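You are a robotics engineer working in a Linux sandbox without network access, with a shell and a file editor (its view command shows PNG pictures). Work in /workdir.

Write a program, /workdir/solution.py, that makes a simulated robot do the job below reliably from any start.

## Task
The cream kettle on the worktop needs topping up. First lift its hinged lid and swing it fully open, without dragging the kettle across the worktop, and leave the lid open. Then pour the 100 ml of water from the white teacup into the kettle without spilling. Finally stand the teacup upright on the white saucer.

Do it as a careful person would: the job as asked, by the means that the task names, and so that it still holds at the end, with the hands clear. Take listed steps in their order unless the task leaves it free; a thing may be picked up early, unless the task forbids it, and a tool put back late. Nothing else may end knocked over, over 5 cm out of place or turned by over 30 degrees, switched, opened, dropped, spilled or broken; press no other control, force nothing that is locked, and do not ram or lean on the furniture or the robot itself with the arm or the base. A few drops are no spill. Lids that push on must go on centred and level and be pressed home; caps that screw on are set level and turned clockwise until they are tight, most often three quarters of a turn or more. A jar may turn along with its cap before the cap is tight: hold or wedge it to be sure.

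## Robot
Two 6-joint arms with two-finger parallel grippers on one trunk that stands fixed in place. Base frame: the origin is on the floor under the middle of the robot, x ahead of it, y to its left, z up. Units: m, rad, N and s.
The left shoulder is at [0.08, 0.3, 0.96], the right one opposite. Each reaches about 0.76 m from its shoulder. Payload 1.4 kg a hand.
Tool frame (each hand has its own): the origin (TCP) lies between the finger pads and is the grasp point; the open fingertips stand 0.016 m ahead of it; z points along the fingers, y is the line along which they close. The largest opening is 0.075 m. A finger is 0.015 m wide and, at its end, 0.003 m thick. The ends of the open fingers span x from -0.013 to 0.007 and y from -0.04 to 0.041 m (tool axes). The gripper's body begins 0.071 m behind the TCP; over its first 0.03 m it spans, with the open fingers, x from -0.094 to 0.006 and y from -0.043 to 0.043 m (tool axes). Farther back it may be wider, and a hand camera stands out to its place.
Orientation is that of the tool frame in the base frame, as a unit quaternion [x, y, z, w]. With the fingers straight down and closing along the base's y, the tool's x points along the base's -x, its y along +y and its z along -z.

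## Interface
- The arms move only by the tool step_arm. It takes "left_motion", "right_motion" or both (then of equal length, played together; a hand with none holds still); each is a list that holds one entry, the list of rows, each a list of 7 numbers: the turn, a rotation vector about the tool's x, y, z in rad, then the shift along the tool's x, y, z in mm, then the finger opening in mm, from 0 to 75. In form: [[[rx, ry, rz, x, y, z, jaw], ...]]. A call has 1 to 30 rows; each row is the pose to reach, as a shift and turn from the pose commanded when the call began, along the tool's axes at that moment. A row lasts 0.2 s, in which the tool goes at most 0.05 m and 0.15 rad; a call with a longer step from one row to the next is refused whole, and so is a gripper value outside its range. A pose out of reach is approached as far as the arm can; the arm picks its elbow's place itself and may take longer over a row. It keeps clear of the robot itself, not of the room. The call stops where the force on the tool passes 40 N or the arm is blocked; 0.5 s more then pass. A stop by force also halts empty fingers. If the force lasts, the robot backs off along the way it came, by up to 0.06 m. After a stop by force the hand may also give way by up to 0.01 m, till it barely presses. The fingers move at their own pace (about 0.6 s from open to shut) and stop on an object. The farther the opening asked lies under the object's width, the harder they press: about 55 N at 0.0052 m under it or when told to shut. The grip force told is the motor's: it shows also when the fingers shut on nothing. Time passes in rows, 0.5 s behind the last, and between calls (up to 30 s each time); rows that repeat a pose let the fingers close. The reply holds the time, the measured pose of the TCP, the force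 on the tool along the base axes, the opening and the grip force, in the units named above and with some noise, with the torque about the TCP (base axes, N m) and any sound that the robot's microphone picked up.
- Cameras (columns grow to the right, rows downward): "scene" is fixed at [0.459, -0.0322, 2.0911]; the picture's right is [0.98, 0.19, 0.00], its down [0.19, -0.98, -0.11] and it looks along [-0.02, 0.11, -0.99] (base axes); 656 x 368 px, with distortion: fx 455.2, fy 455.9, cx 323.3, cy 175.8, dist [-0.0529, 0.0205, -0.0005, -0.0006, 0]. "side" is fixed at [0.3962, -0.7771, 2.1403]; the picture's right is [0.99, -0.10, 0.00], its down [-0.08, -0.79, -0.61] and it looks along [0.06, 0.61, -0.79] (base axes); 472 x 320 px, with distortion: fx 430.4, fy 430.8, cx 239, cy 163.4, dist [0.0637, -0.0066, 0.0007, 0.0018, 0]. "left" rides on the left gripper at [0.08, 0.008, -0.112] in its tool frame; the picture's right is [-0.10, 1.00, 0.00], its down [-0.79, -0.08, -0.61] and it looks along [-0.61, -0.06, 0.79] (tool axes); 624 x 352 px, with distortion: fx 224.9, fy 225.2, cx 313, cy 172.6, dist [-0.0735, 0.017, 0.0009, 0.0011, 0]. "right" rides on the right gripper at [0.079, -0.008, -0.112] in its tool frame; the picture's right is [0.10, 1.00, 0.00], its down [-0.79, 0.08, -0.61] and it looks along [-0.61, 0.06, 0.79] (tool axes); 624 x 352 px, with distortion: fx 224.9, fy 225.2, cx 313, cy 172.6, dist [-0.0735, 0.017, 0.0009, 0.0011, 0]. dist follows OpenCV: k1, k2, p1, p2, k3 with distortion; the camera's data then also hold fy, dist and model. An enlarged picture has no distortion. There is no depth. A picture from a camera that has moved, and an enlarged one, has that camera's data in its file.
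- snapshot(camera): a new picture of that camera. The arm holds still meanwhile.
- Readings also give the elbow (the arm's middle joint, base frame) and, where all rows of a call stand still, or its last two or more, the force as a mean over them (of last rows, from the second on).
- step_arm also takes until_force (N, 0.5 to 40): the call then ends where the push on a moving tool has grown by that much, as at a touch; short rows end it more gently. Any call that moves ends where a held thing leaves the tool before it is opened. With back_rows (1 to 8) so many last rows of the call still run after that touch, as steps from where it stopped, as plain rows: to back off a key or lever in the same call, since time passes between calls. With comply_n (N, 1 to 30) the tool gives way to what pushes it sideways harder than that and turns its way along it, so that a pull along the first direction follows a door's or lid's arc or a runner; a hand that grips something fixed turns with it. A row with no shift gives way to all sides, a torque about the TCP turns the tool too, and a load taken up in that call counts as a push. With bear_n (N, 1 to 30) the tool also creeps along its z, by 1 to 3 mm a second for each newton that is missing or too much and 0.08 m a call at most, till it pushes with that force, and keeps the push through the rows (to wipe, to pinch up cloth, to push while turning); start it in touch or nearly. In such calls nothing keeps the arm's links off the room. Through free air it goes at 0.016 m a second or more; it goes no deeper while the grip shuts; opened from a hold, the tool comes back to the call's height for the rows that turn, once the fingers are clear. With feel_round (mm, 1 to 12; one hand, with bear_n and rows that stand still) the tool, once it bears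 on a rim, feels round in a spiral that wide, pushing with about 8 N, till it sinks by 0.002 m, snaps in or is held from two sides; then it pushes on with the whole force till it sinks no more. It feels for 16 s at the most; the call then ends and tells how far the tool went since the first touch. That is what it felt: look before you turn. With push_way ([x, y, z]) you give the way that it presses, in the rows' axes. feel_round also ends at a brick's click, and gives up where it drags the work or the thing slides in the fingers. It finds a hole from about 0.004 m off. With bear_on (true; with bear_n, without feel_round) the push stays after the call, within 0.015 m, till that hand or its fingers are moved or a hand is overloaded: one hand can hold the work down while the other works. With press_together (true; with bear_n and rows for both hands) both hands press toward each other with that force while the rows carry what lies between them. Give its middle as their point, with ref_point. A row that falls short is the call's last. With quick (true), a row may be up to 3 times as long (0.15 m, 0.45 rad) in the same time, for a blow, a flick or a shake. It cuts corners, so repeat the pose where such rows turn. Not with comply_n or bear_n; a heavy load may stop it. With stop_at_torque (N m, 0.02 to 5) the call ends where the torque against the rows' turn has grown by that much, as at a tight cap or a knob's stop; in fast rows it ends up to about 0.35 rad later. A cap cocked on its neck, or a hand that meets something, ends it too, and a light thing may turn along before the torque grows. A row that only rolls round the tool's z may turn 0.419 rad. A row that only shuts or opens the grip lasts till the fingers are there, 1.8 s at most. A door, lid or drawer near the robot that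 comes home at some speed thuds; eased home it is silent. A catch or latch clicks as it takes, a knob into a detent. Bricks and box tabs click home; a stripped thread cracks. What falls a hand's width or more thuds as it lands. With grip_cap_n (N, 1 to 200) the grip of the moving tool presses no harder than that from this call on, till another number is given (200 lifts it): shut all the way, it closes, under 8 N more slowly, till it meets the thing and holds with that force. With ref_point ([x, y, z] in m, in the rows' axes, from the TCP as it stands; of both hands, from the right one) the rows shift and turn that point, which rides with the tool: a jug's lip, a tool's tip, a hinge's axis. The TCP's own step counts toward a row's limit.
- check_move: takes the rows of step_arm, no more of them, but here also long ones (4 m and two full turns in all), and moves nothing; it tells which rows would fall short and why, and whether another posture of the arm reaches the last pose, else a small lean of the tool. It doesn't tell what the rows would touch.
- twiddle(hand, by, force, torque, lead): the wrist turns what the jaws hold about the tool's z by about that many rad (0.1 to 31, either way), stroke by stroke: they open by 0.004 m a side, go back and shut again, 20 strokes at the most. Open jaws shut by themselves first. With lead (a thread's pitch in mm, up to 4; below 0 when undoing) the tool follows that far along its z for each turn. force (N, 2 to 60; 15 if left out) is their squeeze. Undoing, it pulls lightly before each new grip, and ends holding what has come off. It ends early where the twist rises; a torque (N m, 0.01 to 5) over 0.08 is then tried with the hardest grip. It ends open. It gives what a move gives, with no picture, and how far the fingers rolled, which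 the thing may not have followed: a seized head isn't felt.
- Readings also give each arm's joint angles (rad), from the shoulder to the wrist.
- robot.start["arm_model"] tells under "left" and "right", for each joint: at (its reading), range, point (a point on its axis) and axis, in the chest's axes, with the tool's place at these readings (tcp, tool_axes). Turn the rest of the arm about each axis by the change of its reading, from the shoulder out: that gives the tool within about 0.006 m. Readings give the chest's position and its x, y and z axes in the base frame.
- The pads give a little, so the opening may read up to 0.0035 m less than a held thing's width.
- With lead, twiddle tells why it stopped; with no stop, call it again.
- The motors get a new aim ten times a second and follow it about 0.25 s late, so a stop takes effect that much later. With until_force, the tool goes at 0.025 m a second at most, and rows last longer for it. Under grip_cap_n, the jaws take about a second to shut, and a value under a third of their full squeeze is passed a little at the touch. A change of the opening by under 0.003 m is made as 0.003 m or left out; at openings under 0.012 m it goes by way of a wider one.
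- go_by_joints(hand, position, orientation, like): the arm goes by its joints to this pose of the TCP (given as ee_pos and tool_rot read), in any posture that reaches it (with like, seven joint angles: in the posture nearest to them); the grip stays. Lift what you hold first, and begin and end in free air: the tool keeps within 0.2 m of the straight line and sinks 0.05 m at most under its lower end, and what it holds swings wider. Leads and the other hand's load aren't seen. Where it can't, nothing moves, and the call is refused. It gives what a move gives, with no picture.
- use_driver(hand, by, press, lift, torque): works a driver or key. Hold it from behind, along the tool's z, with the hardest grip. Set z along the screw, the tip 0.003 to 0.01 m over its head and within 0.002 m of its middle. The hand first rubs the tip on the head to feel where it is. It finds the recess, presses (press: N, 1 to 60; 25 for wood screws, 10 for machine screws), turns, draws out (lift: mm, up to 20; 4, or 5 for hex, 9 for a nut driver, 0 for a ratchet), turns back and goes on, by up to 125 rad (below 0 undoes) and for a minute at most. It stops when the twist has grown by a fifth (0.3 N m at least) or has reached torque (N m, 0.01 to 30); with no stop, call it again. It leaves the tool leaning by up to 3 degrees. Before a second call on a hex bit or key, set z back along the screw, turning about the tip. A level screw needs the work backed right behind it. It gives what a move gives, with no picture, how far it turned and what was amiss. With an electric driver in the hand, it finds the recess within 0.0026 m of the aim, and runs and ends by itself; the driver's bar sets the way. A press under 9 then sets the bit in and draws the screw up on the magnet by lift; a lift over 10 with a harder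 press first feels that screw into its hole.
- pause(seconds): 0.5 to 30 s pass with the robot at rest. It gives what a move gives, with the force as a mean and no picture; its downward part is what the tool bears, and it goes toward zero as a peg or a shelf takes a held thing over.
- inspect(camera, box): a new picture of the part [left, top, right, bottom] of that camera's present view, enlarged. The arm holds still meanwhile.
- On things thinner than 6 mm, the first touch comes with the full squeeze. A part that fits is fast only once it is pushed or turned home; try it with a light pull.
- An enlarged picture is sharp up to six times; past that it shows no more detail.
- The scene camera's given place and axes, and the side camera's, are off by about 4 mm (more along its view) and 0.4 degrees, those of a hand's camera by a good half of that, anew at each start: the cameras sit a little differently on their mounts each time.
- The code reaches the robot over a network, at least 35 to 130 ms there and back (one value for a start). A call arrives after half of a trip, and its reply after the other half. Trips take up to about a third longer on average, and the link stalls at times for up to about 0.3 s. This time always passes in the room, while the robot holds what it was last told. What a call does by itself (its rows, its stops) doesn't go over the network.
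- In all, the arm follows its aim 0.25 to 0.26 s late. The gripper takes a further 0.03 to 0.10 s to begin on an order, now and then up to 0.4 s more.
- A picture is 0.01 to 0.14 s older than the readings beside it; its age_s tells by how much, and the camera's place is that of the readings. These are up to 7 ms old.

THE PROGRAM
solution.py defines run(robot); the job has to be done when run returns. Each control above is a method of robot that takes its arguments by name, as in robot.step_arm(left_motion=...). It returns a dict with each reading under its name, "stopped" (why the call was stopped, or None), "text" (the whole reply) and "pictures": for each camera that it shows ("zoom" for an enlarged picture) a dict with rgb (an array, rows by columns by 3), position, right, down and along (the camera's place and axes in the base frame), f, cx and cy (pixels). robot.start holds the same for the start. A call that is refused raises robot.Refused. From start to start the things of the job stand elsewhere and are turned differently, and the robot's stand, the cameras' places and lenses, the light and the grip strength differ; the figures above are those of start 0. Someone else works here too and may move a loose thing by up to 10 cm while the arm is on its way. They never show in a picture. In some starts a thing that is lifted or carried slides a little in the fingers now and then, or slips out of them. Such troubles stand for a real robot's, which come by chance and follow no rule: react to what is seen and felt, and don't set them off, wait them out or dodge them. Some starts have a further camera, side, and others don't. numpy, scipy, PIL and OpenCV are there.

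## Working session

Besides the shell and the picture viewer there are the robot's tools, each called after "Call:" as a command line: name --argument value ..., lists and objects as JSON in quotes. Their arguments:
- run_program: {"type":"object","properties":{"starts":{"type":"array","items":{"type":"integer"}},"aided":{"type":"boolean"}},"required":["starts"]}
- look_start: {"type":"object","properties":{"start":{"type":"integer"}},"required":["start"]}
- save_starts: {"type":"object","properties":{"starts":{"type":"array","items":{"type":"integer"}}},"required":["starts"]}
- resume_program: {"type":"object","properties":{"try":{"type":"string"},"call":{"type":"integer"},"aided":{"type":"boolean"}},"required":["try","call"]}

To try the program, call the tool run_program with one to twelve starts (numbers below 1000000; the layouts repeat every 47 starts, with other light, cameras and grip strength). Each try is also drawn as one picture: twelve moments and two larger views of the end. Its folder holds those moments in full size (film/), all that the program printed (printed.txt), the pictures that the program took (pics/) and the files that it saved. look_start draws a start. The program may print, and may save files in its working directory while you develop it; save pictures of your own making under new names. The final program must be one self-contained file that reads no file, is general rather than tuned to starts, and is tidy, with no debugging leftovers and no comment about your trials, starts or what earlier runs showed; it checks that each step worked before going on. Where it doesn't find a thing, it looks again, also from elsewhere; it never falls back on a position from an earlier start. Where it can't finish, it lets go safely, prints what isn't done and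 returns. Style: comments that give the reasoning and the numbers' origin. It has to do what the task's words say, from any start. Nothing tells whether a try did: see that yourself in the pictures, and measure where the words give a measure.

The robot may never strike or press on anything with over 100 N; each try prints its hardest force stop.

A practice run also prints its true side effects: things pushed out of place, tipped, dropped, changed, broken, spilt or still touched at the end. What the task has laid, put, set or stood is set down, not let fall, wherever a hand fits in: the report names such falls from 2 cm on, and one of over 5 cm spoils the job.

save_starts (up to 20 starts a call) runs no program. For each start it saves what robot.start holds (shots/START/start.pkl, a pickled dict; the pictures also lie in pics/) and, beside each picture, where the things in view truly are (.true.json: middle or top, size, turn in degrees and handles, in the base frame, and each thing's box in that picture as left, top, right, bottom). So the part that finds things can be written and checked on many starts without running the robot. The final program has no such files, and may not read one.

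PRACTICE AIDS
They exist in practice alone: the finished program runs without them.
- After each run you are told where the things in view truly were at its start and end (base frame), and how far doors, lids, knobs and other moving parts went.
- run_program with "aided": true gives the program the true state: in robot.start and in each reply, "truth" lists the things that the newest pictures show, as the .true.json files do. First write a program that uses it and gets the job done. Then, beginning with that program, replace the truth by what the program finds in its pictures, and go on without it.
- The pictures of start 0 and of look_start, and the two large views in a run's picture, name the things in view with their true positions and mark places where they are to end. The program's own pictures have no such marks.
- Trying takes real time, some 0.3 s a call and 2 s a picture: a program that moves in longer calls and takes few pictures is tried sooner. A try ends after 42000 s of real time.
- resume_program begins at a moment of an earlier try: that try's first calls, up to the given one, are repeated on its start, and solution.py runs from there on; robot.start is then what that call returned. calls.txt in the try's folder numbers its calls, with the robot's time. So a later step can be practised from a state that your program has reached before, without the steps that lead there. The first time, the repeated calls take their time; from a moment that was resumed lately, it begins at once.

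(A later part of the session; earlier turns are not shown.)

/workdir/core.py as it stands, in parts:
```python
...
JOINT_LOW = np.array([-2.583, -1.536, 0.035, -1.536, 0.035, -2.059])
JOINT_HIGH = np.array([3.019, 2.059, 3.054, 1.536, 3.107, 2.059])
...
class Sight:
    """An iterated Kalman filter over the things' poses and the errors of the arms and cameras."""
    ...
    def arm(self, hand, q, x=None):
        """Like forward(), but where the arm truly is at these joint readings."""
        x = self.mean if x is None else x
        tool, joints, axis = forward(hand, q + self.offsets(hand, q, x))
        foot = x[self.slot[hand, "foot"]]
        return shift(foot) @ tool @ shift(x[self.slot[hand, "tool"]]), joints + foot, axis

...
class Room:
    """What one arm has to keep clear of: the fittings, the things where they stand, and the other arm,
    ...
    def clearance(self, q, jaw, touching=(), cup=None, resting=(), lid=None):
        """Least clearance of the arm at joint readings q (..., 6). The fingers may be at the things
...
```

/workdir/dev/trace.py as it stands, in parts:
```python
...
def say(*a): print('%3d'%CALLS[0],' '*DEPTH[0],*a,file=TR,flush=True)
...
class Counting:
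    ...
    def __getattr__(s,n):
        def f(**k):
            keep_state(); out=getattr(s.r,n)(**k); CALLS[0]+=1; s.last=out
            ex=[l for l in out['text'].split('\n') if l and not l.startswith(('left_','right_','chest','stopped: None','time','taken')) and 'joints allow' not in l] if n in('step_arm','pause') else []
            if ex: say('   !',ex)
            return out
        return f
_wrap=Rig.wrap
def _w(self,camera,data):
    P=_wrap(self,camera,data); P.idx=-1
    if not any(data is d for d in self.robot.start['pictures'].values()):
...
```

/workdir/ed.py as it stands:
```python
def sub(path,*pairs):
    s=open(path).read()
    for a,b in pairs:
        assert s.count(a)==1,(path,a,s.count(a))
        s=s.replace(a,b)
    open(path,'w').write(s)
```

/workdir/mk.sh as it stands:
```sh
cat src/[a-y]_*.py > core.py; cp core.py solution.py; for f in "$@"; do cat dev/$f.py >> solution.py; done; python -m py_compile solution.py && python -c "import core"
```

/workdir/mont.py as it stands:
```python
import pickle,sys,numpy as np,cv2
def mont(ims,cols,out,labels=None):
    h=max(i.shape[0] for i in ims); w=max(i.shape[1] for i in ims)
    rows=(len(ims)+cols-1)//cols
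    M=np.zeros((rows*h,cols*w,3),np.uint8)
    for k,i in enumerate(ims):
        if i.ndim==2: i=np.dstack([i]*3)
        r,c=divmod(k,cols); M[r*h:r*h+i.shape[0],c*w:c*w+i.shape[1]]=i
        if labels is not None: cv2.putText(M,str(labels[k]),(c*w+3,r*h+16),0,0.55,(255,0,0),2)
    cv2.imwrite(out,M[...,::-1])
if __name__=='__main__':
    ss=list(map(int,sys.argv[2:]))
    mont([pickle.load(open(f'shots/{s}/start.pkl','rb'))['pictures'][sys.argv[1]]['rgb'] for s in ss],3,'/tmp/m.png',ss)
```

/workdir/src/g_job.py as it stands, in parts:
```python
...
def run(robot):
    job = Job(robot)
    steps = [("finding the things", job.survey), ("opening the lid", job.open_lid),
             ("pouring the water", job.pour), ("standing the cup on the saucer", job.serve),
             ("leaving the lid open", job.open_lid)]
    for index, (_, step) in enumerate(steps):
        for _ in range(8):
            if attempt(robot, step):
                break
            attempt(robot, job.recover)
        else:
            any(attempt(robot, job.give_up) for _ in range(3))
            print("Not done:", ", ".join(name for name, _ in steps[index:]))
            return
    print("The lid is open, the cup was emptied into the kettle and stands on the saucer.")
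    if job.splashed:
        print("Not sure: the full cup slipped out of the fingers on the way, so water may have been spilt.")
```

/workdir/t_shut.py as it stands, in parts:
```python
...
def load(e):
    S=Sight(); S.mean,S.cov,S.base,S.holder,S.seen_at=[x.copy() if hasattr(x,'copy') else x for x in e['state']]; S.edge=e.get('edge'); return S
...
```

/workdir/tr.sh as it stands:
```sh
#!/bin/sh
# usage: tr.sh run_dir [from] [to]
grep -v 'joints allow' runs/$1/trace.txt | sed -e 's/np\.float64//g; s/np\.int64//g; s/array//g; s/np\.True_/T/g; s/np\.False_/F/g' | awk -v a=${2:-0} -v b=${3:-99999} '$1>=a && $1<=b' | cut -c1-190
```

View /tmp/m.png

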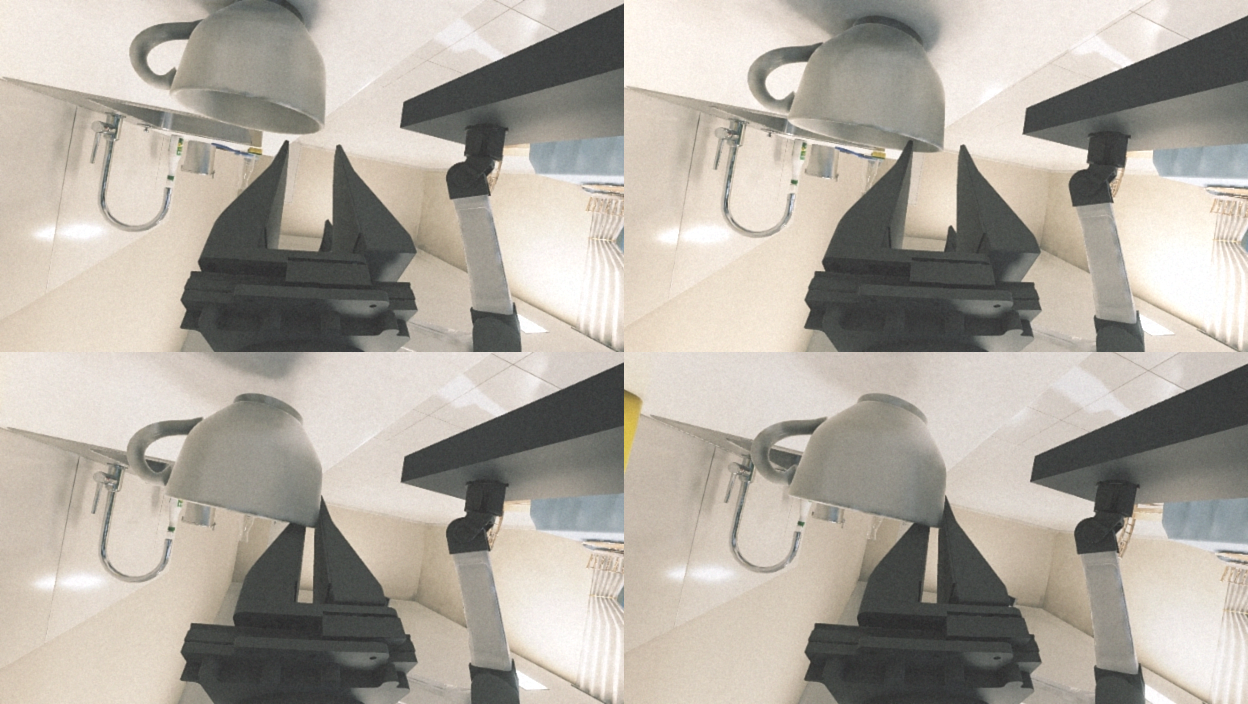

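```bash
cd /workdir && python - <<'E'
import cv2,numpy as np
r='runs/071_start154/pics/'
ims=[cv2.resize(cv2.imread(r+f),(624,352)) for f in ('209_right.png','216_right.png','237_right.png','245_right.png')]
cv2.imwrite('/tmp/m.png',np.vstack([np.hstack(ims[:2]),np.hstack(ims[2:])]))
E
grep -l "held thing left" runs/*/printed.txt runs/*/trace.txt 2>/dev/null; ls runs | wc -l; ls runs | sed 's/_.*//' | sort | uniq -c | awk '$1>=3' | tr '\n' ' '
```

```text
runs/014_start10/printed.txt
runs/035_start1/printed.txt
runs/035_start33/printed.txt
runs/047_start5/printed.txt
runs/047_start8/printed.txt
runs/050_start18/printed.txt
runs/051_start18/printed.txt
runs/055_start17/printed.txt
runs/055_start21/printed.txt
runs/055_start40/printed.txt
runs/068_start132/printed.txt
runs/070_start148/printed.txt
runs/071_start153/printed.txt
runs/071_start154/printed.txt
runs/035_start1/trace.txt
runs/035_start33/trace.txt
runs/047_start5/trace.txt
runs/047_start8/trace.txt
runs/050_start18/trace.txt
runs/051_start18/trace.txt
runs/055_start17/trace.txt
runs/055_start21/trace.txt
runs/055_start40/trace.txt
runs/068_start132/trace.txt
runs/070_start148/trace.txt
141
      4 019       4 042       5 046       8 047       6 050       8 055       6 060      10 066      11 068      10 070      10 071 
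```

View /tmp/m.png

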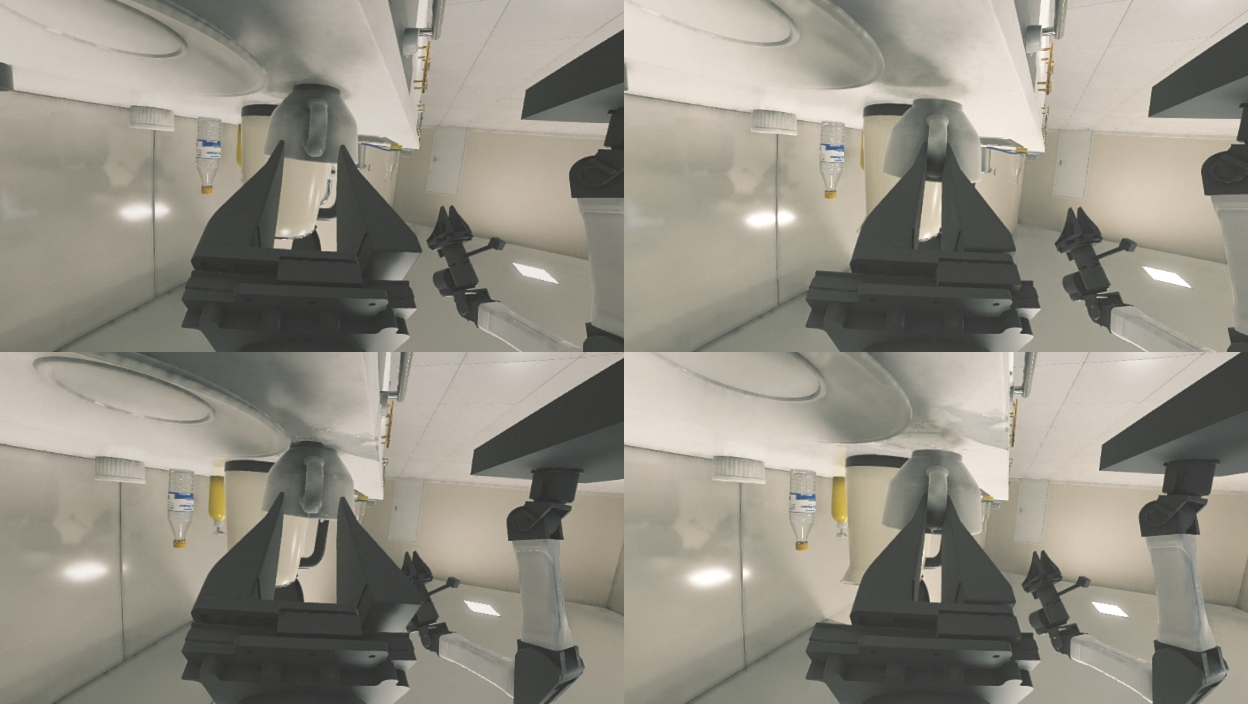

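```bash
cd /workdir && for r in 035_start1 035_start33 047_start5 047_start8 050_start18 051_start18 055_start17 055_start21 055_start40 068_start132 070_start148; do echo "== $r"; ./tr.sh $r | grep -m1 "held thing left" -B7 -A1 | cut -c1-170; done
```

```text
== 035_start1
 63       true [(0.0, [0.649, 0.02, 1.109], None, None), (None, None, 0, 11.0)]
 64    knob w 0.0227 angle 0.9 [-0.016  0.004  0.221] [-0.078  0.003  0.201]
 65       true [(0.0, [0.649, 0.02, 1.109], None, None), (None, None, 0, 11.0)]
 66    knob w 0.0227 angle 1.4 [-0.015  0.004  0.221] [-0.077  0.003  0.202]
 67       true [(0.1, [0.649, 0.02, 1.109], None, None), (None, None, 0, 11.0)]
 68    knob w 0.0227 angle 1.7 [-0.015  0.005  0.222] [-0.078  0.003  0.202]
 69       true [(0.0, [0.65, 0.02, 1.109], None, None), (None, None, 0, 11.0)]
 70    RAISED Setback('the arm stopped (stopped in row 10 (left hand): the held thing left the tool; the commanded pose is now the measured one)')
 70   RAISED Setback('the arm stopped (stopped in row 10 (left hand): the held thing left the tool; the commanded pose is now the measured one)')
== 035_start33
 64       true [(0.0, [0.589, -0.02, 1.109], None, None), (None, None, 0, -21.0)]
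 65    knob w 0.0226 angle 0.0 [-0.015 -0.004  0.219] [-0.078 -0.004  0.204]
 66       true [(0.0, [0.589, -0.02, 1.109], None, None), (None, None, 0, -21.0)]
 67    knob w 0.0226 angle 0.4 [-0.015 -0.004  0.22 ] [-0.078 -0.004  0.205]
 68       true [(0.0, [0.589, -0.02, 1.109], None, None), (None, None, 0, -21.0)]
 69    knob w 0.0226 angle 0.3 [-0.015 -0.004  0.22 ] [-0.078 -0.004  0.203]
 70       true [(0.0, [0.59, -0.02, 1.109], None, None), (None, None, 0, -21.0)]
 71    RAISED Setback('the arm stopped (stopped in row 12 (right hand): the held thing left the tool; the commanded pose is now the measured one)')
 71   RAISED Setback('the arm stopped (stopped in row 12 (right hand): the held thing left the tool; the commanded pose is now the measured one)')
== 047_start5
 65     knob w23 a3.2 [-10  -1 223] [-69 -11 201] roll 2 TRUE lid 0.1 piv [0.618, -0.071, 1.109] tilt 0 yaw -128.0
 67     knob w23 a3.3 [-11  -2 223] [-70 -12 201] roll 3 TRUE lid 0.1 piv [0.618, -0.071, 1.109] tilt 0 yaw -128.0
 69     knob w23 a3.6 [-10  -2 224] [-69 -11 201] roll 3 TRUE lid 0.1 piv [0.618, -0.071, 1.109] tilt 0 yaw -128.0
 71     knob w23 a3.7 [-10  -2 224] [-69 -11 201] roll 4 TRUE lid 0.1 piv [0.618, -0.071, 1.109] tilt 0 yaw -128.0
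 73     knob w23 a3.2 [-11  -2 223] [-70 -11 200] roll 4 TRUE lid 0.0 piv [0.618, -0.071, 1.109] tilt 0 yaw -128.0
 75     knob w23 a3.6 [-11  -1 224] [-70 -11 200] roll 5 TRUE lid 0.0 piv [0.619, -0.071, 1.109] tilt 0 yaw -128.0
 77     knob w23 a4.6 [-10  -1 225] [-70 -11 200] roll 6 TRUE lid 0.0 piv [0.619, -0.071, 1.109] tilt 0 yaw -128.0
 78        ! ['stopped in row 13 (right hand): the held thing left the tool; the commanded pose is now the measured one']
 78     RAISED Setback('the arm stopped (stopped in row 13 (right hand): the held thing left the tool; the commanded pose is now the measured one)')
== 047_start8
156     knob w22 a3.3 [-11  -3 223] [-79  -2 201] roll 5 TRUE lid 0.1 piv [0.662, -0.161, 1.109] tilt 0 yaw -74.0
158     knob w22 a2.6 [-14  -3 223] [-79  -2 200] roll 6 TRUE lid 0.1 piv [0.663, -0.161, 1.109] tilt 0 yaw -74.0
160     knob w22 a2.9 [-13  -2 223] [-79  -2 201] roll 8 TRUE lid 0.1 piv [0.663, -0.161, 1.109] tilt 0 yaw -74.0
162     knob w22 a3.8 [-13  -2 224] [-79  -1 201] roll 10 TRUE lid 0.1 piv [0.663, -0.161, 1.109] tilt 0 yaw -74.0
164     knob w22 a4.4 [-13  -2 225] [-79  -1 200] roll 13 TRUE lid 0.0 piv [0.664, -0.161, 1.109] tilt 0 yaw -74.0
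166     knob w22 a3.8 [-13  -2 224] [-80  -1 201] roll 13 TRUE lid 0.0 piv [0.664, -0.161, 1.109] tilt 0 yaw -74.0
168     knob w22 a3.9 [-13  -2 225] [-78  -2 201] roll 13 TRUE lid 0.0 piv [0.664, -0.161, 1.109] tilt 0 yaw -74.0
169        ! ['stopped in row 13 (right hand): the held thing left the tool; the commanded pose is now the measured one']
169     RAISED Setback('the arm stopped (stopped in row 13 (right hand): the held thing left the tool; the commanded pose is now the measured one)')
== 050_start18
307    fit 127 left cup 0.46/268 handle 0.13/60 z0.5 CUP err [-5.  1.  2.] tilt 1/1
307    fit 127 left cup 0.60/272 handle 0.33/60 z0.6 CUP err [-5.  2.  3.] tilt 4/1
309    fit 128 left cup 0.56/264 handle 0.50/48 z0.7 CUP err [-5.  2.  2.] tilt 0/1
309    fit 128 left cup 0.58/264 handle 0.42/48 z0.2 CUP err [-5.  2.  2.] tilt 1/1
309    fit 128 left cup 0.60/260 handle 0.50/48 z0.2 CUP err [-6.  2.  2.] tilt 1/1
309    = (((2.0), 'left', 1, (0), F), 0.011, ([-0.   , -0.   ,  0.   , -0.008, -0.003, -0.026]))
309   put_cup
310       ! ['stopped in row 7 (left hand): the held thing left the tool; the commanded pose is now the measured one']
310    RAISED Setback('the arm stopped (stopped in row 7 (left hand): the held thing left the tool; the commanded pose is now the measured one)')
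== 051_start18
310  put_cup
311      ! ['stopped in row 8 (left hand): the held thing left the tool; the commanded pose is now the measured one']
312   RAISED Setback('the arm stopped (stopped in row 8 (left hand): the held thing left the tool; the commanded pose is now the measured one)')
== 055_start17
 59     knob w23 a0.8 [-15   5 221] [-78   4 203] roll -2 TRUE lid 0.1 piv [0.65, 0.067, 1.109] tilt 0 yaw 45.0
 61     knob w23 a1.7 [-14   5 222] [-78   5 203] roll -3 TRUE lid 0.1 piv [0.65, 0.067, 1.109] tilt 0 yaw 45.0
 63     knob w23 a2.1 [-14   5 222] [-78   4 203] roll -3 TRUE lid 0.1 piv [0.65, 0.067, 1.109] tilt 0 yaw 45.0
 65     knob w23 a1.5 [-14   5 222] [-78   4 202] roll -5 TRUE lid 0.1 piv [0.65, 0.067, 1.109] tilt 0 yaw 46.0
 67     knob w23 a1.9 [-15   5 222] [-78   5 203] roll -6 TRUE lid 0.1 piv [0.65, 0.067, 1.109] tilt 0 yaw 46.0
 69     knob w22 a2.2 [-14   4 223] [-78   5 202] roll -8 TRUE lid 0.1 piv [0.65, 0.067, 1.109] tilt 0 yaw 46.0
 71     knob w22 a2.8 [-14   5 223] [-78   4 203] roll -10 TRUE lid 0.0 piv [0.65, 0.067, 1.109] tilt 0 yaw 46.0
 72        ! ['stopped in row 11 (left hand): the held thing left the tool; the commanded pose is now the measured one']
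 72     RAISED Setback('the arm stopped (stopped in row 11 (left hand): the held thing left the tool; the commanded pose is now the measured one)')
== 055_start21
 64     knob w22 a2.5 [-12   3 222] [-70  23 202] roll -1 TRUE lid 0.1 piv [0.71, 0.141, 1.109] tilt 0 yaw 114.0
 66     knob w22 a1.3 [-12   3 220] [-71  23 202] roll -2 TRUE lid 0.1 piv [0.71, 0.141, 1.109] tilt 0 yaw 114.0
 68     knob w22 a1.3 [-12   3 220] [-69  23 202] roll -2 TRUE lid 0.1 piv [0.71, 0.141, 1.109] tilt 0 yaw 114.0
 70     knob w22 a1.0 [-13   2 220] [-70  23 202] roll -2 TRUE lid 0.1 piv [0.71, 0.141, 1.109] tilt 0 yaw 114.0
 72     knob w22 a1.6 [-13   2 221] [-70  23 202] roll -2 TRUE lid 0.1 piv [0.71, 0.141, 1.109] tilt 0 yaw 114.0
 74     knob w22 a0.9 [-13   3 220] [-70  23 202] roll -2 TRUE lid 0.1 piv [0.71, 0.141, 1.109] tilt 0 yaw 114.0
 76     knob w22 a1.2 [-12   2 220] [-69  23 202] roll -3 TRUE lid 0.1 piv [0.711, 0.142, 1.109] tilt 0 yaw 114.0
 77        ! ['stopped in row 15 (left hand): the held thing left the tool; the commanded pose is now the measured one']
 77     RAISED Setback('the arm stopped (stopped in row 15 (left hand): the held thing left the tool; the commanded pose is now the measured one)')
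== 055_start40
 98    fit 32 left kettle 0.76/718 lid 0.89/171 z1.9 LID -0.2/-0.0 [0.648, 0.001, 1.109] CUP err [-2.  4. -0.] tilt 0/0
101    fit 33 left kettle 0.67/655 lid 0.88/127 z0.8 LID -0.2/-0.0 [0.648, 0.001, 1.109] CUP err [-2.  4. -0.] tilt 0/0
104    fit 34 left kettle 0.59/597 lid 0.82/112 z1.6 LID -0.1/-0.0 [0.648, 0.001, 1.109] CUP err [-2.  4. -0.] tilt 0/0
106    = [-0.   0.   0.5]
108   knob w24 a-2.3 [-12  -3 216] [586 440 201] roll -0 TRUE lid 0.0 piv [0.648, 0.001, 1.109] tilt 0 yaw -165.0
108   swing left
110    fit 35 left kettle 0.52/493 lid 0.44/72 z1.3 LID 4.0/0.0 [0.649, 0.001, 1.109]
111       ! ['stopped in row 5 (left hand): the held thing left the tool; the commanded pose is now the measured one']
111    RAISED Setback('the arm stopped (stopped in row 5 (left hand): the held thing left the tool; the commanded pose is now the measured one)')
== 068_start132
 89    fit 34 left kettle 0.71/612 lid 0.55/216 z1.5 LID 2.7/2.9 [0.464, -0.137, 1.109] CUP err [ 2.  4. -0.] tilt 0/0
 91    fit 35 left kettle 0.71/617 lid 0.66/229 z0.9 LID 2.8/2.9 [0.464, -0.137, 1.109] CUP err [ 2.  4. -0.] tilt 0/0
 93    fit 36 left kettle 0.81/536 lid 0.84/176 z0.9 LID 2.8/2.9 [0.464, -0.137, 1.109] CUP err [ 2.  4. -0.] tilt 0/0
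101    settle [2, 1, 2] [1, -1, 1] [0, -3, -5] [1, -2, -5] [0, 0, -5] [-1, 1, -2] [-2, 0, 5] [-1, 1, 5]
101    = [ 0.7 -0.8  5.4]
103   knob w22 a6.5 [-12  -6 229] [332 381 208] roll 3 TRUE lid 2.9 piv [0.464, -0.137, 1.109] tilt 0 yaw -172.0
103   swing left
111       ! ['stopped in row 5 (left hand): the held thing left the tool; the commanded pose is now the measured one']
111    RAISED Setback('the arm stopped (stopped in row 5 (left hand): the held thing left the tool; the commanded pose is now the measured one)')
== 070_start148
143     fit 55 left cup 0.39/400 handle 0.37/152 z0.8 CUP err [-0.  2.  0.] tilt 0/0
143     marks 55 left now 37 best 40 at 356 other 4 len [148. 154.]
144     = [ 0.   0.8 -0.4]
146    lean left [0.  0.  1.8] [0.3 0.1 0.7]
149    fit 56 left cup 0.55/356 handle 0.58/96 z0.8 CUP err [-6.  3.  1.] tilt 1/1
149    fit 56 left cup 0.52/360 handle 0.62/104 z0.8 CUP err [-6.  3.  2.] tilt 2/1
149    fit 56 left cup 0.48/336 handle 0.67/84 z0.5 CUP err [-4.  2.  4.] tilt 1/1
150       ! ['stopped in row 6 (left hand): the held thing left the tool; the commanded pose is now the measured one']
150    RAISED Setback('the arm stopped (stopped in row 6 (left hand): the held thing left the tool; the commanded pose is now the measured one)')
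```

```bash
cd /workdir && awk '{printf "%s %s %s;", $1,$2,substr($4,1,2)}' runs/071_start151/calls.txt | cut -c1-3000; echo; ls runs/071_start151/pics | grep png | tr '\n' ' ' | sed 's/\.png//g' | cut -c1-1200; python - <<'E'
import cv2,numpy as np
r='runs/071_start153/pics/'
ims=[cv2.resize(cv2.imread(r+f),(312,312)) for f in ('140_zoom.png','141_zoom.png','175_zoom.png','176_zoom.png')]
b=[cv2.resize(cv2.imread(r+f),(624,352)) for f in ('237_left.png','248_left.png')]
cv2.imwrite('/tmp/m.png',np.vstack([np.hstack(ims),np.hstack(b)]))
E
```

```text
1 2.0 st;2 5.4 st;3 7.4 st;4 10.8 st;5 10.9 sn;6 13.6 in;7 14.9 in;8 15.7 sn;9 15.8 sn;10 16.4 in;11 16.9 in;12 17.3 sn;13 18.8 in;14 20.0 in;15 27.2 st;16 27.3 sn;17 28.0 sn;18 31.2 st;19 31.3 sn;20 31.9 sn;21 36.4 st;22 40.0 st;23 40.2 sn;24 40.7 sn;25 44.1 st;26 44.2 sn;27 44.8 sn;28 49.2 st;29 49.3 in;30 50.4 in;31 51.1 in;32 51.2 in;33 55.5 st;34 58.9 st;35 59.0 sn;36 61.9 st;37 62.0 sn;38 65.0 st;39 65.1 sn;40 67.2 st;41 67.3 sn;42 69.5 st;43 69.6 sn;44 71.6 st;45 73.5 st;46 75.5 st;47 79.9 st;48 80.0 sn;49 82.8 st;50 82.9 sn;51 86.4 st;52 86.5 sn;53 88.6 st;54 90.0 st;55 91.6 st;56 93.0 st;57 93.1 sn;58 95.3 st;59 95.4 sn;60 97.6 st;61 99.8 st;62 103.9 st;63 106.3 st;64 108.7 st;65 111.1 st;66 114.3 st;67 117.6 st;68 118.8 st;69 120.8 st;70 123.0 st;71 124.8 st;72 126.6 st;73 128.1 st;74 133.5 st;75 138.1 st;76 138.2 in;77 139.5 in;78 143.3 st;79 146.8 st;80 146.9 sn;81 149.7 st;82 149.8 sn;83 153.0 st;84 153.1 sn;85 155.4 st;86 155.5 sn;87 158.0 st;88 158.1 sn;89 160.4 st;90 164.0 st;91 165.6 st;92 167.4 st;93 169.2 st;94 170.9 st;95 172.5 st;96 174.1 st;97 175.7 st;98 177.3 st;99 178.9 st;100 180.5 st;101 182.1 st;102 182.3 sn;103 184.4 st;104 186.0 st;105 186.2 sn;106 188.8 st;107 191.0 st;108 195.4 st;109 199.4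 st;110 199.5 in;111 200.6 in;112 201.5 in;113 201.6 in;114 203.1 in;115 204.2 in;116 205.0 in;117 205.5 in;118 205.8 in;119 206.2 in;120 227.3 st;121 230.3 st;122 230.4 sn;123 233.6 st;124 233.7 sn;125 237.8 st;126 237.9 sn;127 241.0 st;128 242.4 st;129 242.5 sn;130 245.3 st;131 245.3 sn;132 248.4 st;133 249.8 st;134 252.0 st;135 253.6 st;136 255.3 st;137 256.9 st;138 257.0 sn;139 260.0 st;140 260.1 sn;141 264.0 st;142 264.1 sn;143 268.3 st;144 268.4 sn;145 270.9 st;146 272.3 st;147 274.1 st;148 275.5 st;149 275.7 sn;150 278.6 st;151 280.0 st;152 281.4 st;153 282.8 st;154 284.8 st;155 287.2 st;156 291.6 st;157 291.7 in;158 292.7 in;159 293.8 in;160 294.2 in;161 294.6 in;162 295.0 in;163 299.8 st;164 305.4 st;165 305.5 sn;166 309.3 st;167 309.4 sn;168 313.8 st;169 313.9 sn;170 317.1 st;171 318.6 st;172 318.6 sn;173 321.8 st;174 323.2 st;175 323.3 sn;176 326.4 st;177 327.9 st;178 329.8 st;179 331.7 st;180 333.3 st;181 335.4 st;182 335.5 in;183 336.2 in;184 345.6 st;185 345.7 sn;186 353.9 st;187 354.0 sn;188 359.1 st;189 359.2 sn;190 360.6 in;191 361.2 in;192 364.0 st;193 365.4 st;194 365.5 sn;195 366.9 in;196 367.8 in;197 369.1 sn;198 369.2 in;199 369.3 in;200 375.3 st;201 375.4 sn;202 378.2 st;203 380.8 pa;204 385.2 st;205 385.3 in;206 385.5 in;207 385.9 in;208 389.9 st;209 390.0 sn;210 394.6 st;211 394.7 sn;212 399.1 st;213 399.3 sn;214 400.6 in;215 401.0 in;216 403.4 st;217 405.3 st;218 406.8 st;219 408.2 st;220 408.3 sn;221 411.7 st;222 413.1 st;223 414.5 st;224 416.0 st;225 417.4 st;226 418.8 st;227 420.8 st;228 423.0 st;229 424.6 st;230 428.4 st;231 428.7 in;232 429.1 in;233 429.4 in;234 429.9 in;235 431.2 in;236 432.2 in;237 432.9 in;238 433.1 in;

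000_left 000_right 000_scene 000_side 007_scene 008_zoom 009_zoom 010_scene 011_scene 012_zoom 013_zoom 014_scene 015_zoom 016_zoom 019_left 020_left 022_left 023_left 027_right 028_right 031_right 032_right 035_zoom 036_zoom 037_zoom 038_zoom 042_right 045_right 047_right 050_right 052_right 059_left 061_left 064_left 070_left 072_left 095_zoom 096_zoom 100_right 102_right 105_right 107_right 109_right 125_right 129_right 135_zoom 136_zoom 137_zoom 138_zoom 139_zoom 140_zoom 141_zoom 142_zoom 143_zoom 145_zoom 149_left 151_left 153_left 157_left 159_left 167_left 169_left 171_left 173_left 179_left 188_zoom 189_zoom 190_zoom 191_zoom 192_zoom 193_zoom 197_right 199_right 201_right 204_right 208_right 215_zoom 216_zoom 219_right 221_right 223_right 224_zoom 225_zoom 229_right 230_zoom 231_zoom 232_right 233_zoom 234_zoom 236_right 241_zoom 242_zoom 243_zoom 245_right 247_right 249_right 250_zoom 251_zoom 257_right 269_zoom 270_zoom 271_zoom 272_zoom 273_zoom 274_zoom 275_zoom 276_zoom 
```

View /tmp/m.png

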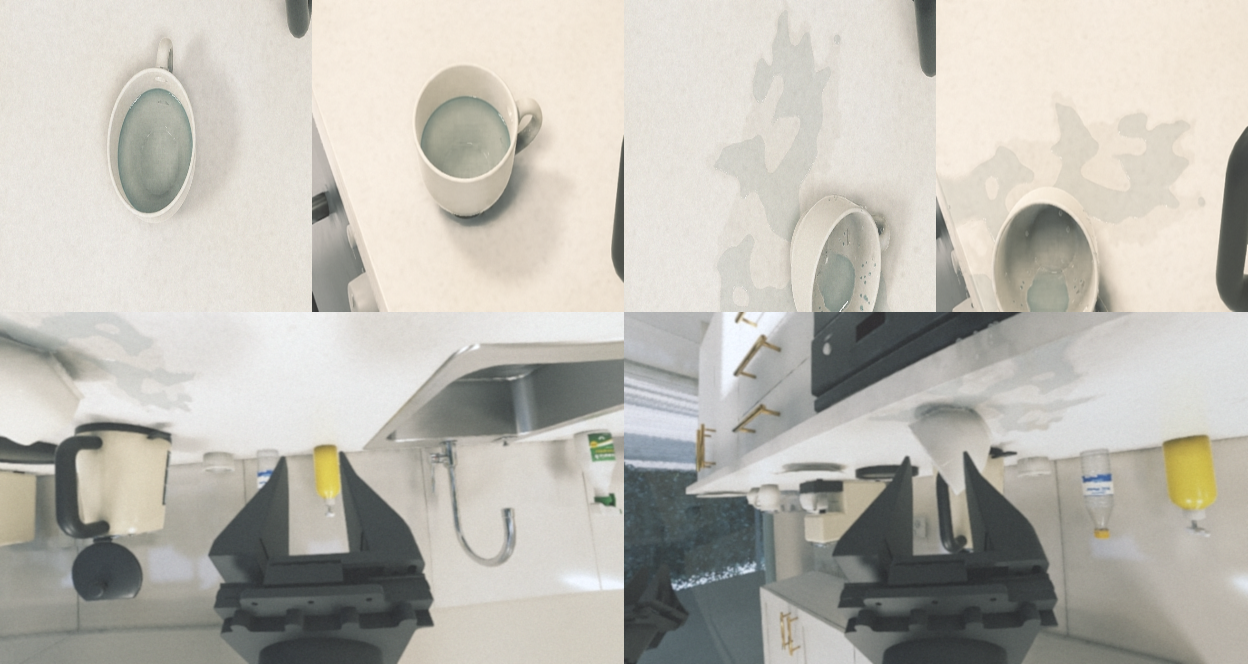

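View /workdir/runs/071_start151/film.png

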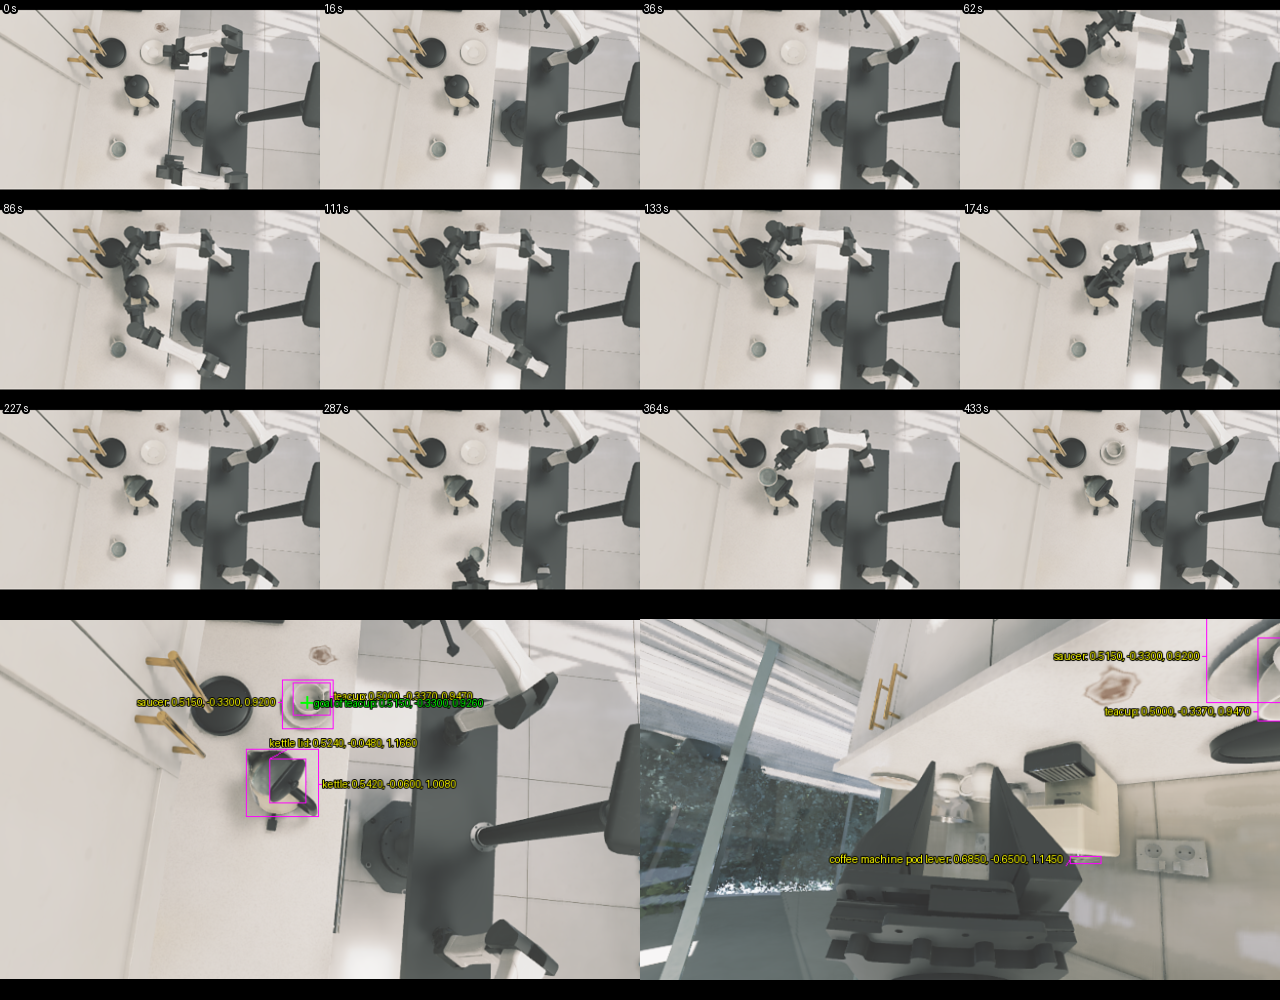

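```bash
cd /workdir && cp -r src src_071 && python - <<'E'
from ed import sub
sub('src/g_job.py',
 ('''("leaving the lid open", job.open_lid)]''','''("the last check on the lid", job.open_lid)]'''),
 ('''            print("Not done:", ", ".join(name for name, _ in steps[index:]))
            return
    print("The lid is open, the cup was emptied into the kettle and stands on the saucer.")
    if job.splashed:
        print("Not sure: the full cup slipped out of the fingers on the way, so water may have been spilt.")''',
 '''            print("Not done:", ", ".join(name for name, _ in steps[index:]))
            break
    else:
        print("The lid is open, the cup was emptied into the kettle and stands on the saucer.")
    if job.splashed:
        print("The full cup slipped out of the fingers on the way, so water may have been spilt.")'''))
E
sh mk.sh trace; python - <<'E'
import cv2,numpy as np
r='/workdir/runs/071_start151/pics/'
ims=[cv2.resize(cv2.imread(r+f),(624,352)) for f in ('201_right.png','208_right.png','216_zoom.png','219_right.png')]
cv2.imwrite('/tmp/m.png',np.vstack([np.hstack(ims[:2]),np.hstack(ims[2:])]))
E
```

```text
(no output)
```

View /tmp/m.png

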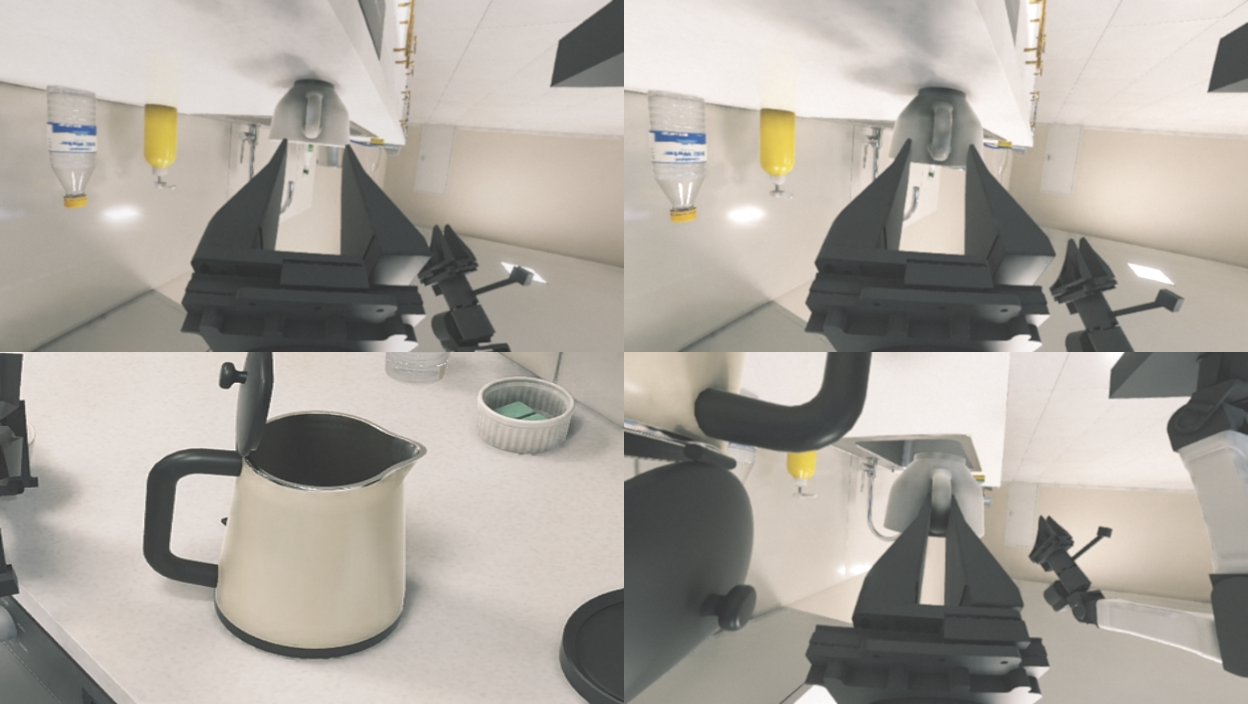

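```bash
cd /workdir && python - <<'E'
from ed import sub
sub('dev/trace.py',("            if ex: say('   !',ex)\n","            if ex: say('   !',ex)\n            if n=='step_arm' and out.get('stopped'): say('FULL',out['text'].replace('\\n',' | ')); say('BEFORE',s.prev.replace('\\n',' | ')); say('ROWS',{a:np.round(v,3).tolist() for a,v in k.items()})\n            s.prev=out['text']\n"))
E
sh mk.sh trace
```

```text
(no output)
```

Call:
run_program --starts '[151]' --aided true

```text
start 151: the program ran to its end; ended at 424 s after 240 calls; force stops 0; side effects: none; picture: runs/072_start151/film.png
truly, at the start (base frame, m): kettle lid middle [0.563, -0.075, 1.109], turned to -0.0 degrees (shut 0.0, open 82.0); teacup middle [0.646, 0.229, 0.941], turned -58.0 degrees; kettle middle [0.54, -0.059, 1.008], turned 147.0 degrees; saucer middle [0.515, -0.33, 0.92], turned -154.0 degrees; dishwasher power button middle [0.4, 0.22, 0.771], slid to -0.0 (shut 0.0, open 0.002); dishwasher program dial middle [0.391, 0.16, 0.777], turned to 0.0 degrees (shut 0.0, open 240.0); dishwasher start button middle [0.4, -0.12, 0.771], slid to -0.0 (shut 0.0, open 0.002); top right waiters' station drawer middle [0.626, -0.422, 0.788], slid to 0.0 (shut 0.0, open 0.475); kettle switch middle [0.572, 0.035, 0.932], turned to -0.0 degrees (shut 0.0, open 14.0); second right waiters' station drawer middle [0.626, -0.422, 0.642], slid to 0.0 (shut 0.0, open 0.475)
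truly, at the end (base frame, m): kettle lid middle [0.523, -0.05, 1.166], turned to 82.0 degrees (shut 0.0, open 82.0); teacup middle [0.501, -0.338, 0.947], turned -146.0 degrees; kettle middle [0.542, -0.062, 1.008], turned 147.0 degrees; saucer middle [0.515, -0.33, 0.92], turned -154.0 degrees; coffee machine pod lever middle [0.685, -0.65, 1.145], turned to -0.0 degrees (shut 0.0, open 95.0)
truly, parts that move: kettle lid turns from 0 (shut) to 82 (open) degrees: -0 at the start, -0 to 82 on the way, 82 at the end; dishwasher power button slides from 0 (shut) to 2 (open) mm: -0 at the start, -0 to -0 on the way, -0 at the end; dishwasher program dial turns from 0 (shut) to 240 (open) degrees: 0 at the start, 0 to 0 on the way, 0 at the end; dishwasher start button slides from 0 (shut) to 2 (open) mm: -0 at the start, -0 to -0 on the way, -0 at the end; top right waiters' station drawer slides from 0 (shut) to 475 (open) mm: 0 at the start, 0 to 0 on the way, 0 at the end; kettle switch turns from 0 (shut) to 14 (open) degrees: -0 at the start, -0 to -0 on the way, 0 at the end; second right waiters' station drawer slides from 0 (shut) to 475 (open) mm: 0 at the start, 0 to 0 on the way, 0 at the end; coffee machine pod lever turns from 0 (shut) to 95 (open) degrees: -0 at the start, -0 to -0 on the way, -0 at the end
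The lid is open, the cup was emptied into the kettle and stands on the saucer.
```

```bash
cd /workdir && ./tr.sh 072_start151 160 195 | grep -v "fit\|marks" ; python - <<'E'
import pickle,numpy as np
from core import *
np.set_printoptions(precision=3,suppress=True,linewidth=170)
L=pickle.load(open('runs/072_start151/log.pkl','rb'))
for i,e in enumerate(L):
    if e['cam']=='right' and 70<i<95:
        S=Sight(); S.mean,S.cov,S.base,S.holder,S.seen_at=e['state']; S.edge=e['edge']
        q=e['joints']['right']; R=Room(S,'right'); R.poses.pop('cup',None)
        T,J,_=S.arm('right',q)
        print(i,q,'tcp',T[:3,3],'space %.2f'%np.minimum(q-JOINT_LOW,JOINT_HIGH-q).min(),'clear %.3f'%R.clearance(q,0.01),'wrist',J[2],J[3],S.holder)
E
```

```text
160    = [ 0.565 -0.075  0.91 ] 147
160   find saucer
162    = [ 0.512 -0.328  0.91 ] -2
162   find cup
164    = [0.439 0.247 0.91 ] -116
164   take_cup
164    reach right cup
179     = [-0.3 -0.2  1.5]
181    lean right [0.  0.  1.8] [ 0.9 -0.4  0.2]
187    = (((2.8273186402845982), 'right', 1, (0), T), 0.0112, ([-0.002, -0.001,  0.003,  0.01 ,  0.142,  0.009]))
187   tip_cup
71 [ 0.918  0.489  1.56  -0.045  1.367 -0.073] tcp [0.405 0.179 0.965] space 1.33 clear 0.027 wrist [0.315 0.02  1.127] [0.354 0.07  1.088] None
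72 [ 0.923  0.543  1.436  0.045  1.37  -0.066] tcp [0.41  0.19  0.971] space 1.34 clear 0.034 wrist [0.323 0.034 1.136] [0.361 0.084 1.096] right
73 [ 0.927  0.632  1.082  0.4    1.386 -0.07 ] tcp [0.414 0.195 1.009] space 1.05 clear 0.084 wrist [0.335 0.052 1.19 ] [0.37  0.099 1.145] right
74 [ 0.607  0.169  1.264  0.848  1.009 -0.497] tcp [0.39  0.007 1.115] space 0.69 clear 0.061 wrist [ 0.324 -0.119  1.308] [ 0.365 -0.091  1.254] right
75 [ 0.22  -0.042  1.185  0.862  1.374 -0.26 ] tcp [ 0.456 -0.188  1.213] space 0.67 clear 0.085 wrist [ 0.281 -0.245  1.375] [ 0.343 -0.231  1.336] right
76 [ 0.23   0.37   0.768  0.922  1.255 -0.473] tcp [ 0.547 -0.151  1.189] space 0.61 clear 0.047 wrist [ 0.383 -0.219  1.357] [ 0.443 -0.205  1.315] right
79 [ 0.237  0.297  0.932  0.831  1.239 -0.485] tcp [ 0.543 -0.146  1.177] space 0.71 clear 0.038 wrist [ 0.38  -0.217  1.344] [ 0.44  -0.203  1.302] right
82 [ 0.237  0.297  0.932  0.831  1.239 -0.485] tcp [ 0.543 -0.145  1.176] space 0.71 clear 0.038 wrist [ 0.381 -0.216  1.344] [ 0.44  -0.202  1.301] right
85 [ 0.14   0.098  1.932 -0.648  0.771 -1.506] tcp [ 0.578 -0.133  1.175] space 0.55 clear 0.019 wrist [ 0.369 -0.249  1.161] [ 0.443 -0.238  1.166] right
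89 [ 0.091  0.188  1.134  0.698  1.262 -0.401] tcp [ 0.548 -0.218  1.172] space 0.84 clear 0.092 wrist [ 0.37  -0.264  1.333] [ 0.433 -0.258  1.294] right
90 [-0.192  0.026  1.613  0.565  0.974 -0.511] tcp [ 0.501 -0.301  1.082] space 0.94 clear 0.134 wrist [ 0.35  -0.344  1.263] [ 0.403 -0.355  1.213] right
91 [-0.424  0.028  1.792  0.559  0.778 -0.707] tcp [ 0.467 -0.364  1.027] space 0.74 clear 0.085 wrist [ 0.334 -0.407  1.217] [ 0.374 -0.426  1.158] right
94 [-0.442  0.04   1.916  0.476  0.75  -0.714] tcp [ 0.459 -0.362  0.99 ] space 0.71 clear 0.048 wrist [ 0.333 -0.411  1.183] [ 0.371 -0.429  1.122] right
```

```bash
cd /workdir && ./tr.sh 072_start151 176 200; python show.py 072_start151 71 72 73 74 -raw >/dev/null; sed -n '176,190p' runs/072_start151/calls.txt | tr '\n' ';'
```

```text
177     fit 71 right cup 0.49/348 handle 0.62/136 z0.9 LID 83.1/82.0 [0.517, -0.045, 1.109] CUP err [-3.  5. -0.] tilt 0/0
177     marks 71 right now 40 best 40 at 0 other 15 len [134. 134.]
179     = [-0.3 -0.2  1.5]
181    lean right [0.  0.  1.8] [ 0.9 -0.4  0.2]
184    fit 72 right cup 0.43/308 handle 0.53/76 z0.9 CUP err [-3.  5.  4.] tilt 1/2
184    fit 72 right cup 0.64/300 handle 0.59/68 z1.5 CUP err [-3.  4.  5.] tilt 5/2
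184    fit 72 right cup 0.64/300 handle 0.56/72 z1.0 CUP err [-4.  3.  5.] tilt 6/2
187    fit 73 right cup 0.67/304 handle 0.58/76 z0.9 CUP err [-4.  4.  5.] tilt 2/7
187    fit 73 right cup 0.66/304 handle 0.59/68 z0.6 CUP err [-4.  2.  5.] tilt 1/7
187    fit 73 right cup 0.71/320 handle 0.68/88 z1.0 CUP err [-3.  6.  3.] tilt 7/7
187    = (((2.8273186402845982), 'right', 1, (0), T), 0.0112, ([-0.002, -0.001,  0.003,  0.01 ,  0.142,  0.009]))
187   tip_cup
189    fit 74 right cup 0.69/300 handle 0.65/68 z0.5 CUP err [-1. -0.  3.] tilt 2/9
189    fit 74 right cup 0.68/300 handle 0.59/68 z0.9 CUP err [-1. -2.  4.] tilt 4/9
189    fit 74 right cup 0.71/308 handle 0.72/72 z0.7 CUP err [-1. -2.  4.] tilt 5/9
189    fit 74 right kettle 0.86/784 cup 0.70/324 lid 0.83/255 handle 0.64/88 z1.8 LID 83.2/82.0 [0.517, -0.045, 1.109] CUP err [-2.  1.  1.] tilt 2/9
191    fit 75 right cup 0.58/304 handle 0.56/72 z0.7 CUP err [-4. -0. -1.] tilt 13/9
191    fit 75 right cup 0.51/312 handle 0.44/72 z0.6 CUP err [-5. -1. -1.] tilt 12/9
191    fit 75 right cup 0.59/296 handle 0.69/64 z0.7 CUP err [-5. -1. -0.] tilt 10/9
191    fit 75 right kettle 0.75/585 cup 0.56/324 lid 0.64/220 handle 0.55/80 z1.4 LID 83.2/82.0 [0.517, -0.045, 1.109] CUP err [-5. -0. -2.] tilt 13/9
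193    fit 76 right cup 0.68/308 handle 0.53/76 z1.2 CUP err [-4.  1. -0.] tilt 16/16
193    fit 76 right cup 0.67/304 handle 0.58/76 z0.9 CUP err [-4.  2. -0.] tilt 16/16
193    fit 76 right cup 0.66/308 handle 0.50/80 z0.8 CUP err [-2.  3. -1.] tilt 16/16
194    fit 77 scene kettle 0.70/780 lid 0.83/188 z1.4 LID 83.2/82.0 [0.517, -0.045, 1.109]
194    fit 77 scene kettle 0.73/773 lid 0.85/188 z0.3 LID 83.2/82.0 [0.517, -0.045, 1.109]
194    fit 77 scene kettle 0.71/780 lid 0.83/188 z1.4 LID 83.2/82.0 [0.517, -0.045, 1.109]
195    fit 78 side kettle 0.82/693 z1.5 LID 83.2/82.0 [0.517, -0.045, 1.109]
195    fit 78 side kettle 0.80/697 z1.5 LID 83.2/82.0 [0.517, -0.045, 1.109]
195    fit 76 right kettle 0.73/666 cup 0.64/320 lid 0.58/285 handle 0.52/84 z1.9 LID 83.3/82.0 [0.517, -0.045, 1.109] CUP err [-2.  3. -2.] tilt 16/16
198    fit 79 right cup 0.64/276 handle 0.55/80 z0.8 CUP err [-2.  2. -1.] tilt 17/16
198    fit 79 right cup 0.69/272 handle 0.47/76 z1.0 CUP err [-1.  3. -1.] tilt 16/16
198    fit 79 right cup 0.66/272 handle 0.45/80 z0.8 CUP err [-1.  3. -1.] tilt 16/16
199    fit 80 scene kettle 0.72/770 lid 0.86/186 z0.4 LID 83.3/82.0 [0.517, -0.045, 1.109]
199    fit 80 scene kettle 0.74/766 lid 0.83/182 z0.3 LID 83.3/82.0 [0.517, -0.045, 1.109]
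199    fit 80 scene kettle 0.73/766 lid 0.88/182 z0.4 LID 83.3/82.0 [0.517, -0.045, 1.109]
200    fit 81 side kettle 0.82/708 z1.5 LID 83.3/82.0 [0.517, -0.045, 1.109]
200    fit 81 side kettle 0.82/708 z1.5 LID 83.3/82.0 [0.517, -0.045, 1.109]
200    fit 79 right kettle 0.82/691 cup 0.66/268 lid 0.78/226 handle 0.55/80 z1.3 LID 83.3/82.0 [0.517, -0.045, 1.109] CUP err [-2.  4. -2.] tilt 17/16
176 315.5 s step_arm;177 315.7 s snapshot;178 318.8 s step_arm;179 320.2 s step_arm;180 322.2 s step_arm;181 324.0 s step_arm;182 325.6 s step_arm;183 327.3 s step_arm;184 327.4 s snapshot;185 330.4 s step_arm;186 332.1 s step_arm;187 332.1 s snapshot;188 340.2 s step_arm;189 340.4 s snapshot;190 347.5 s step_arm;
```

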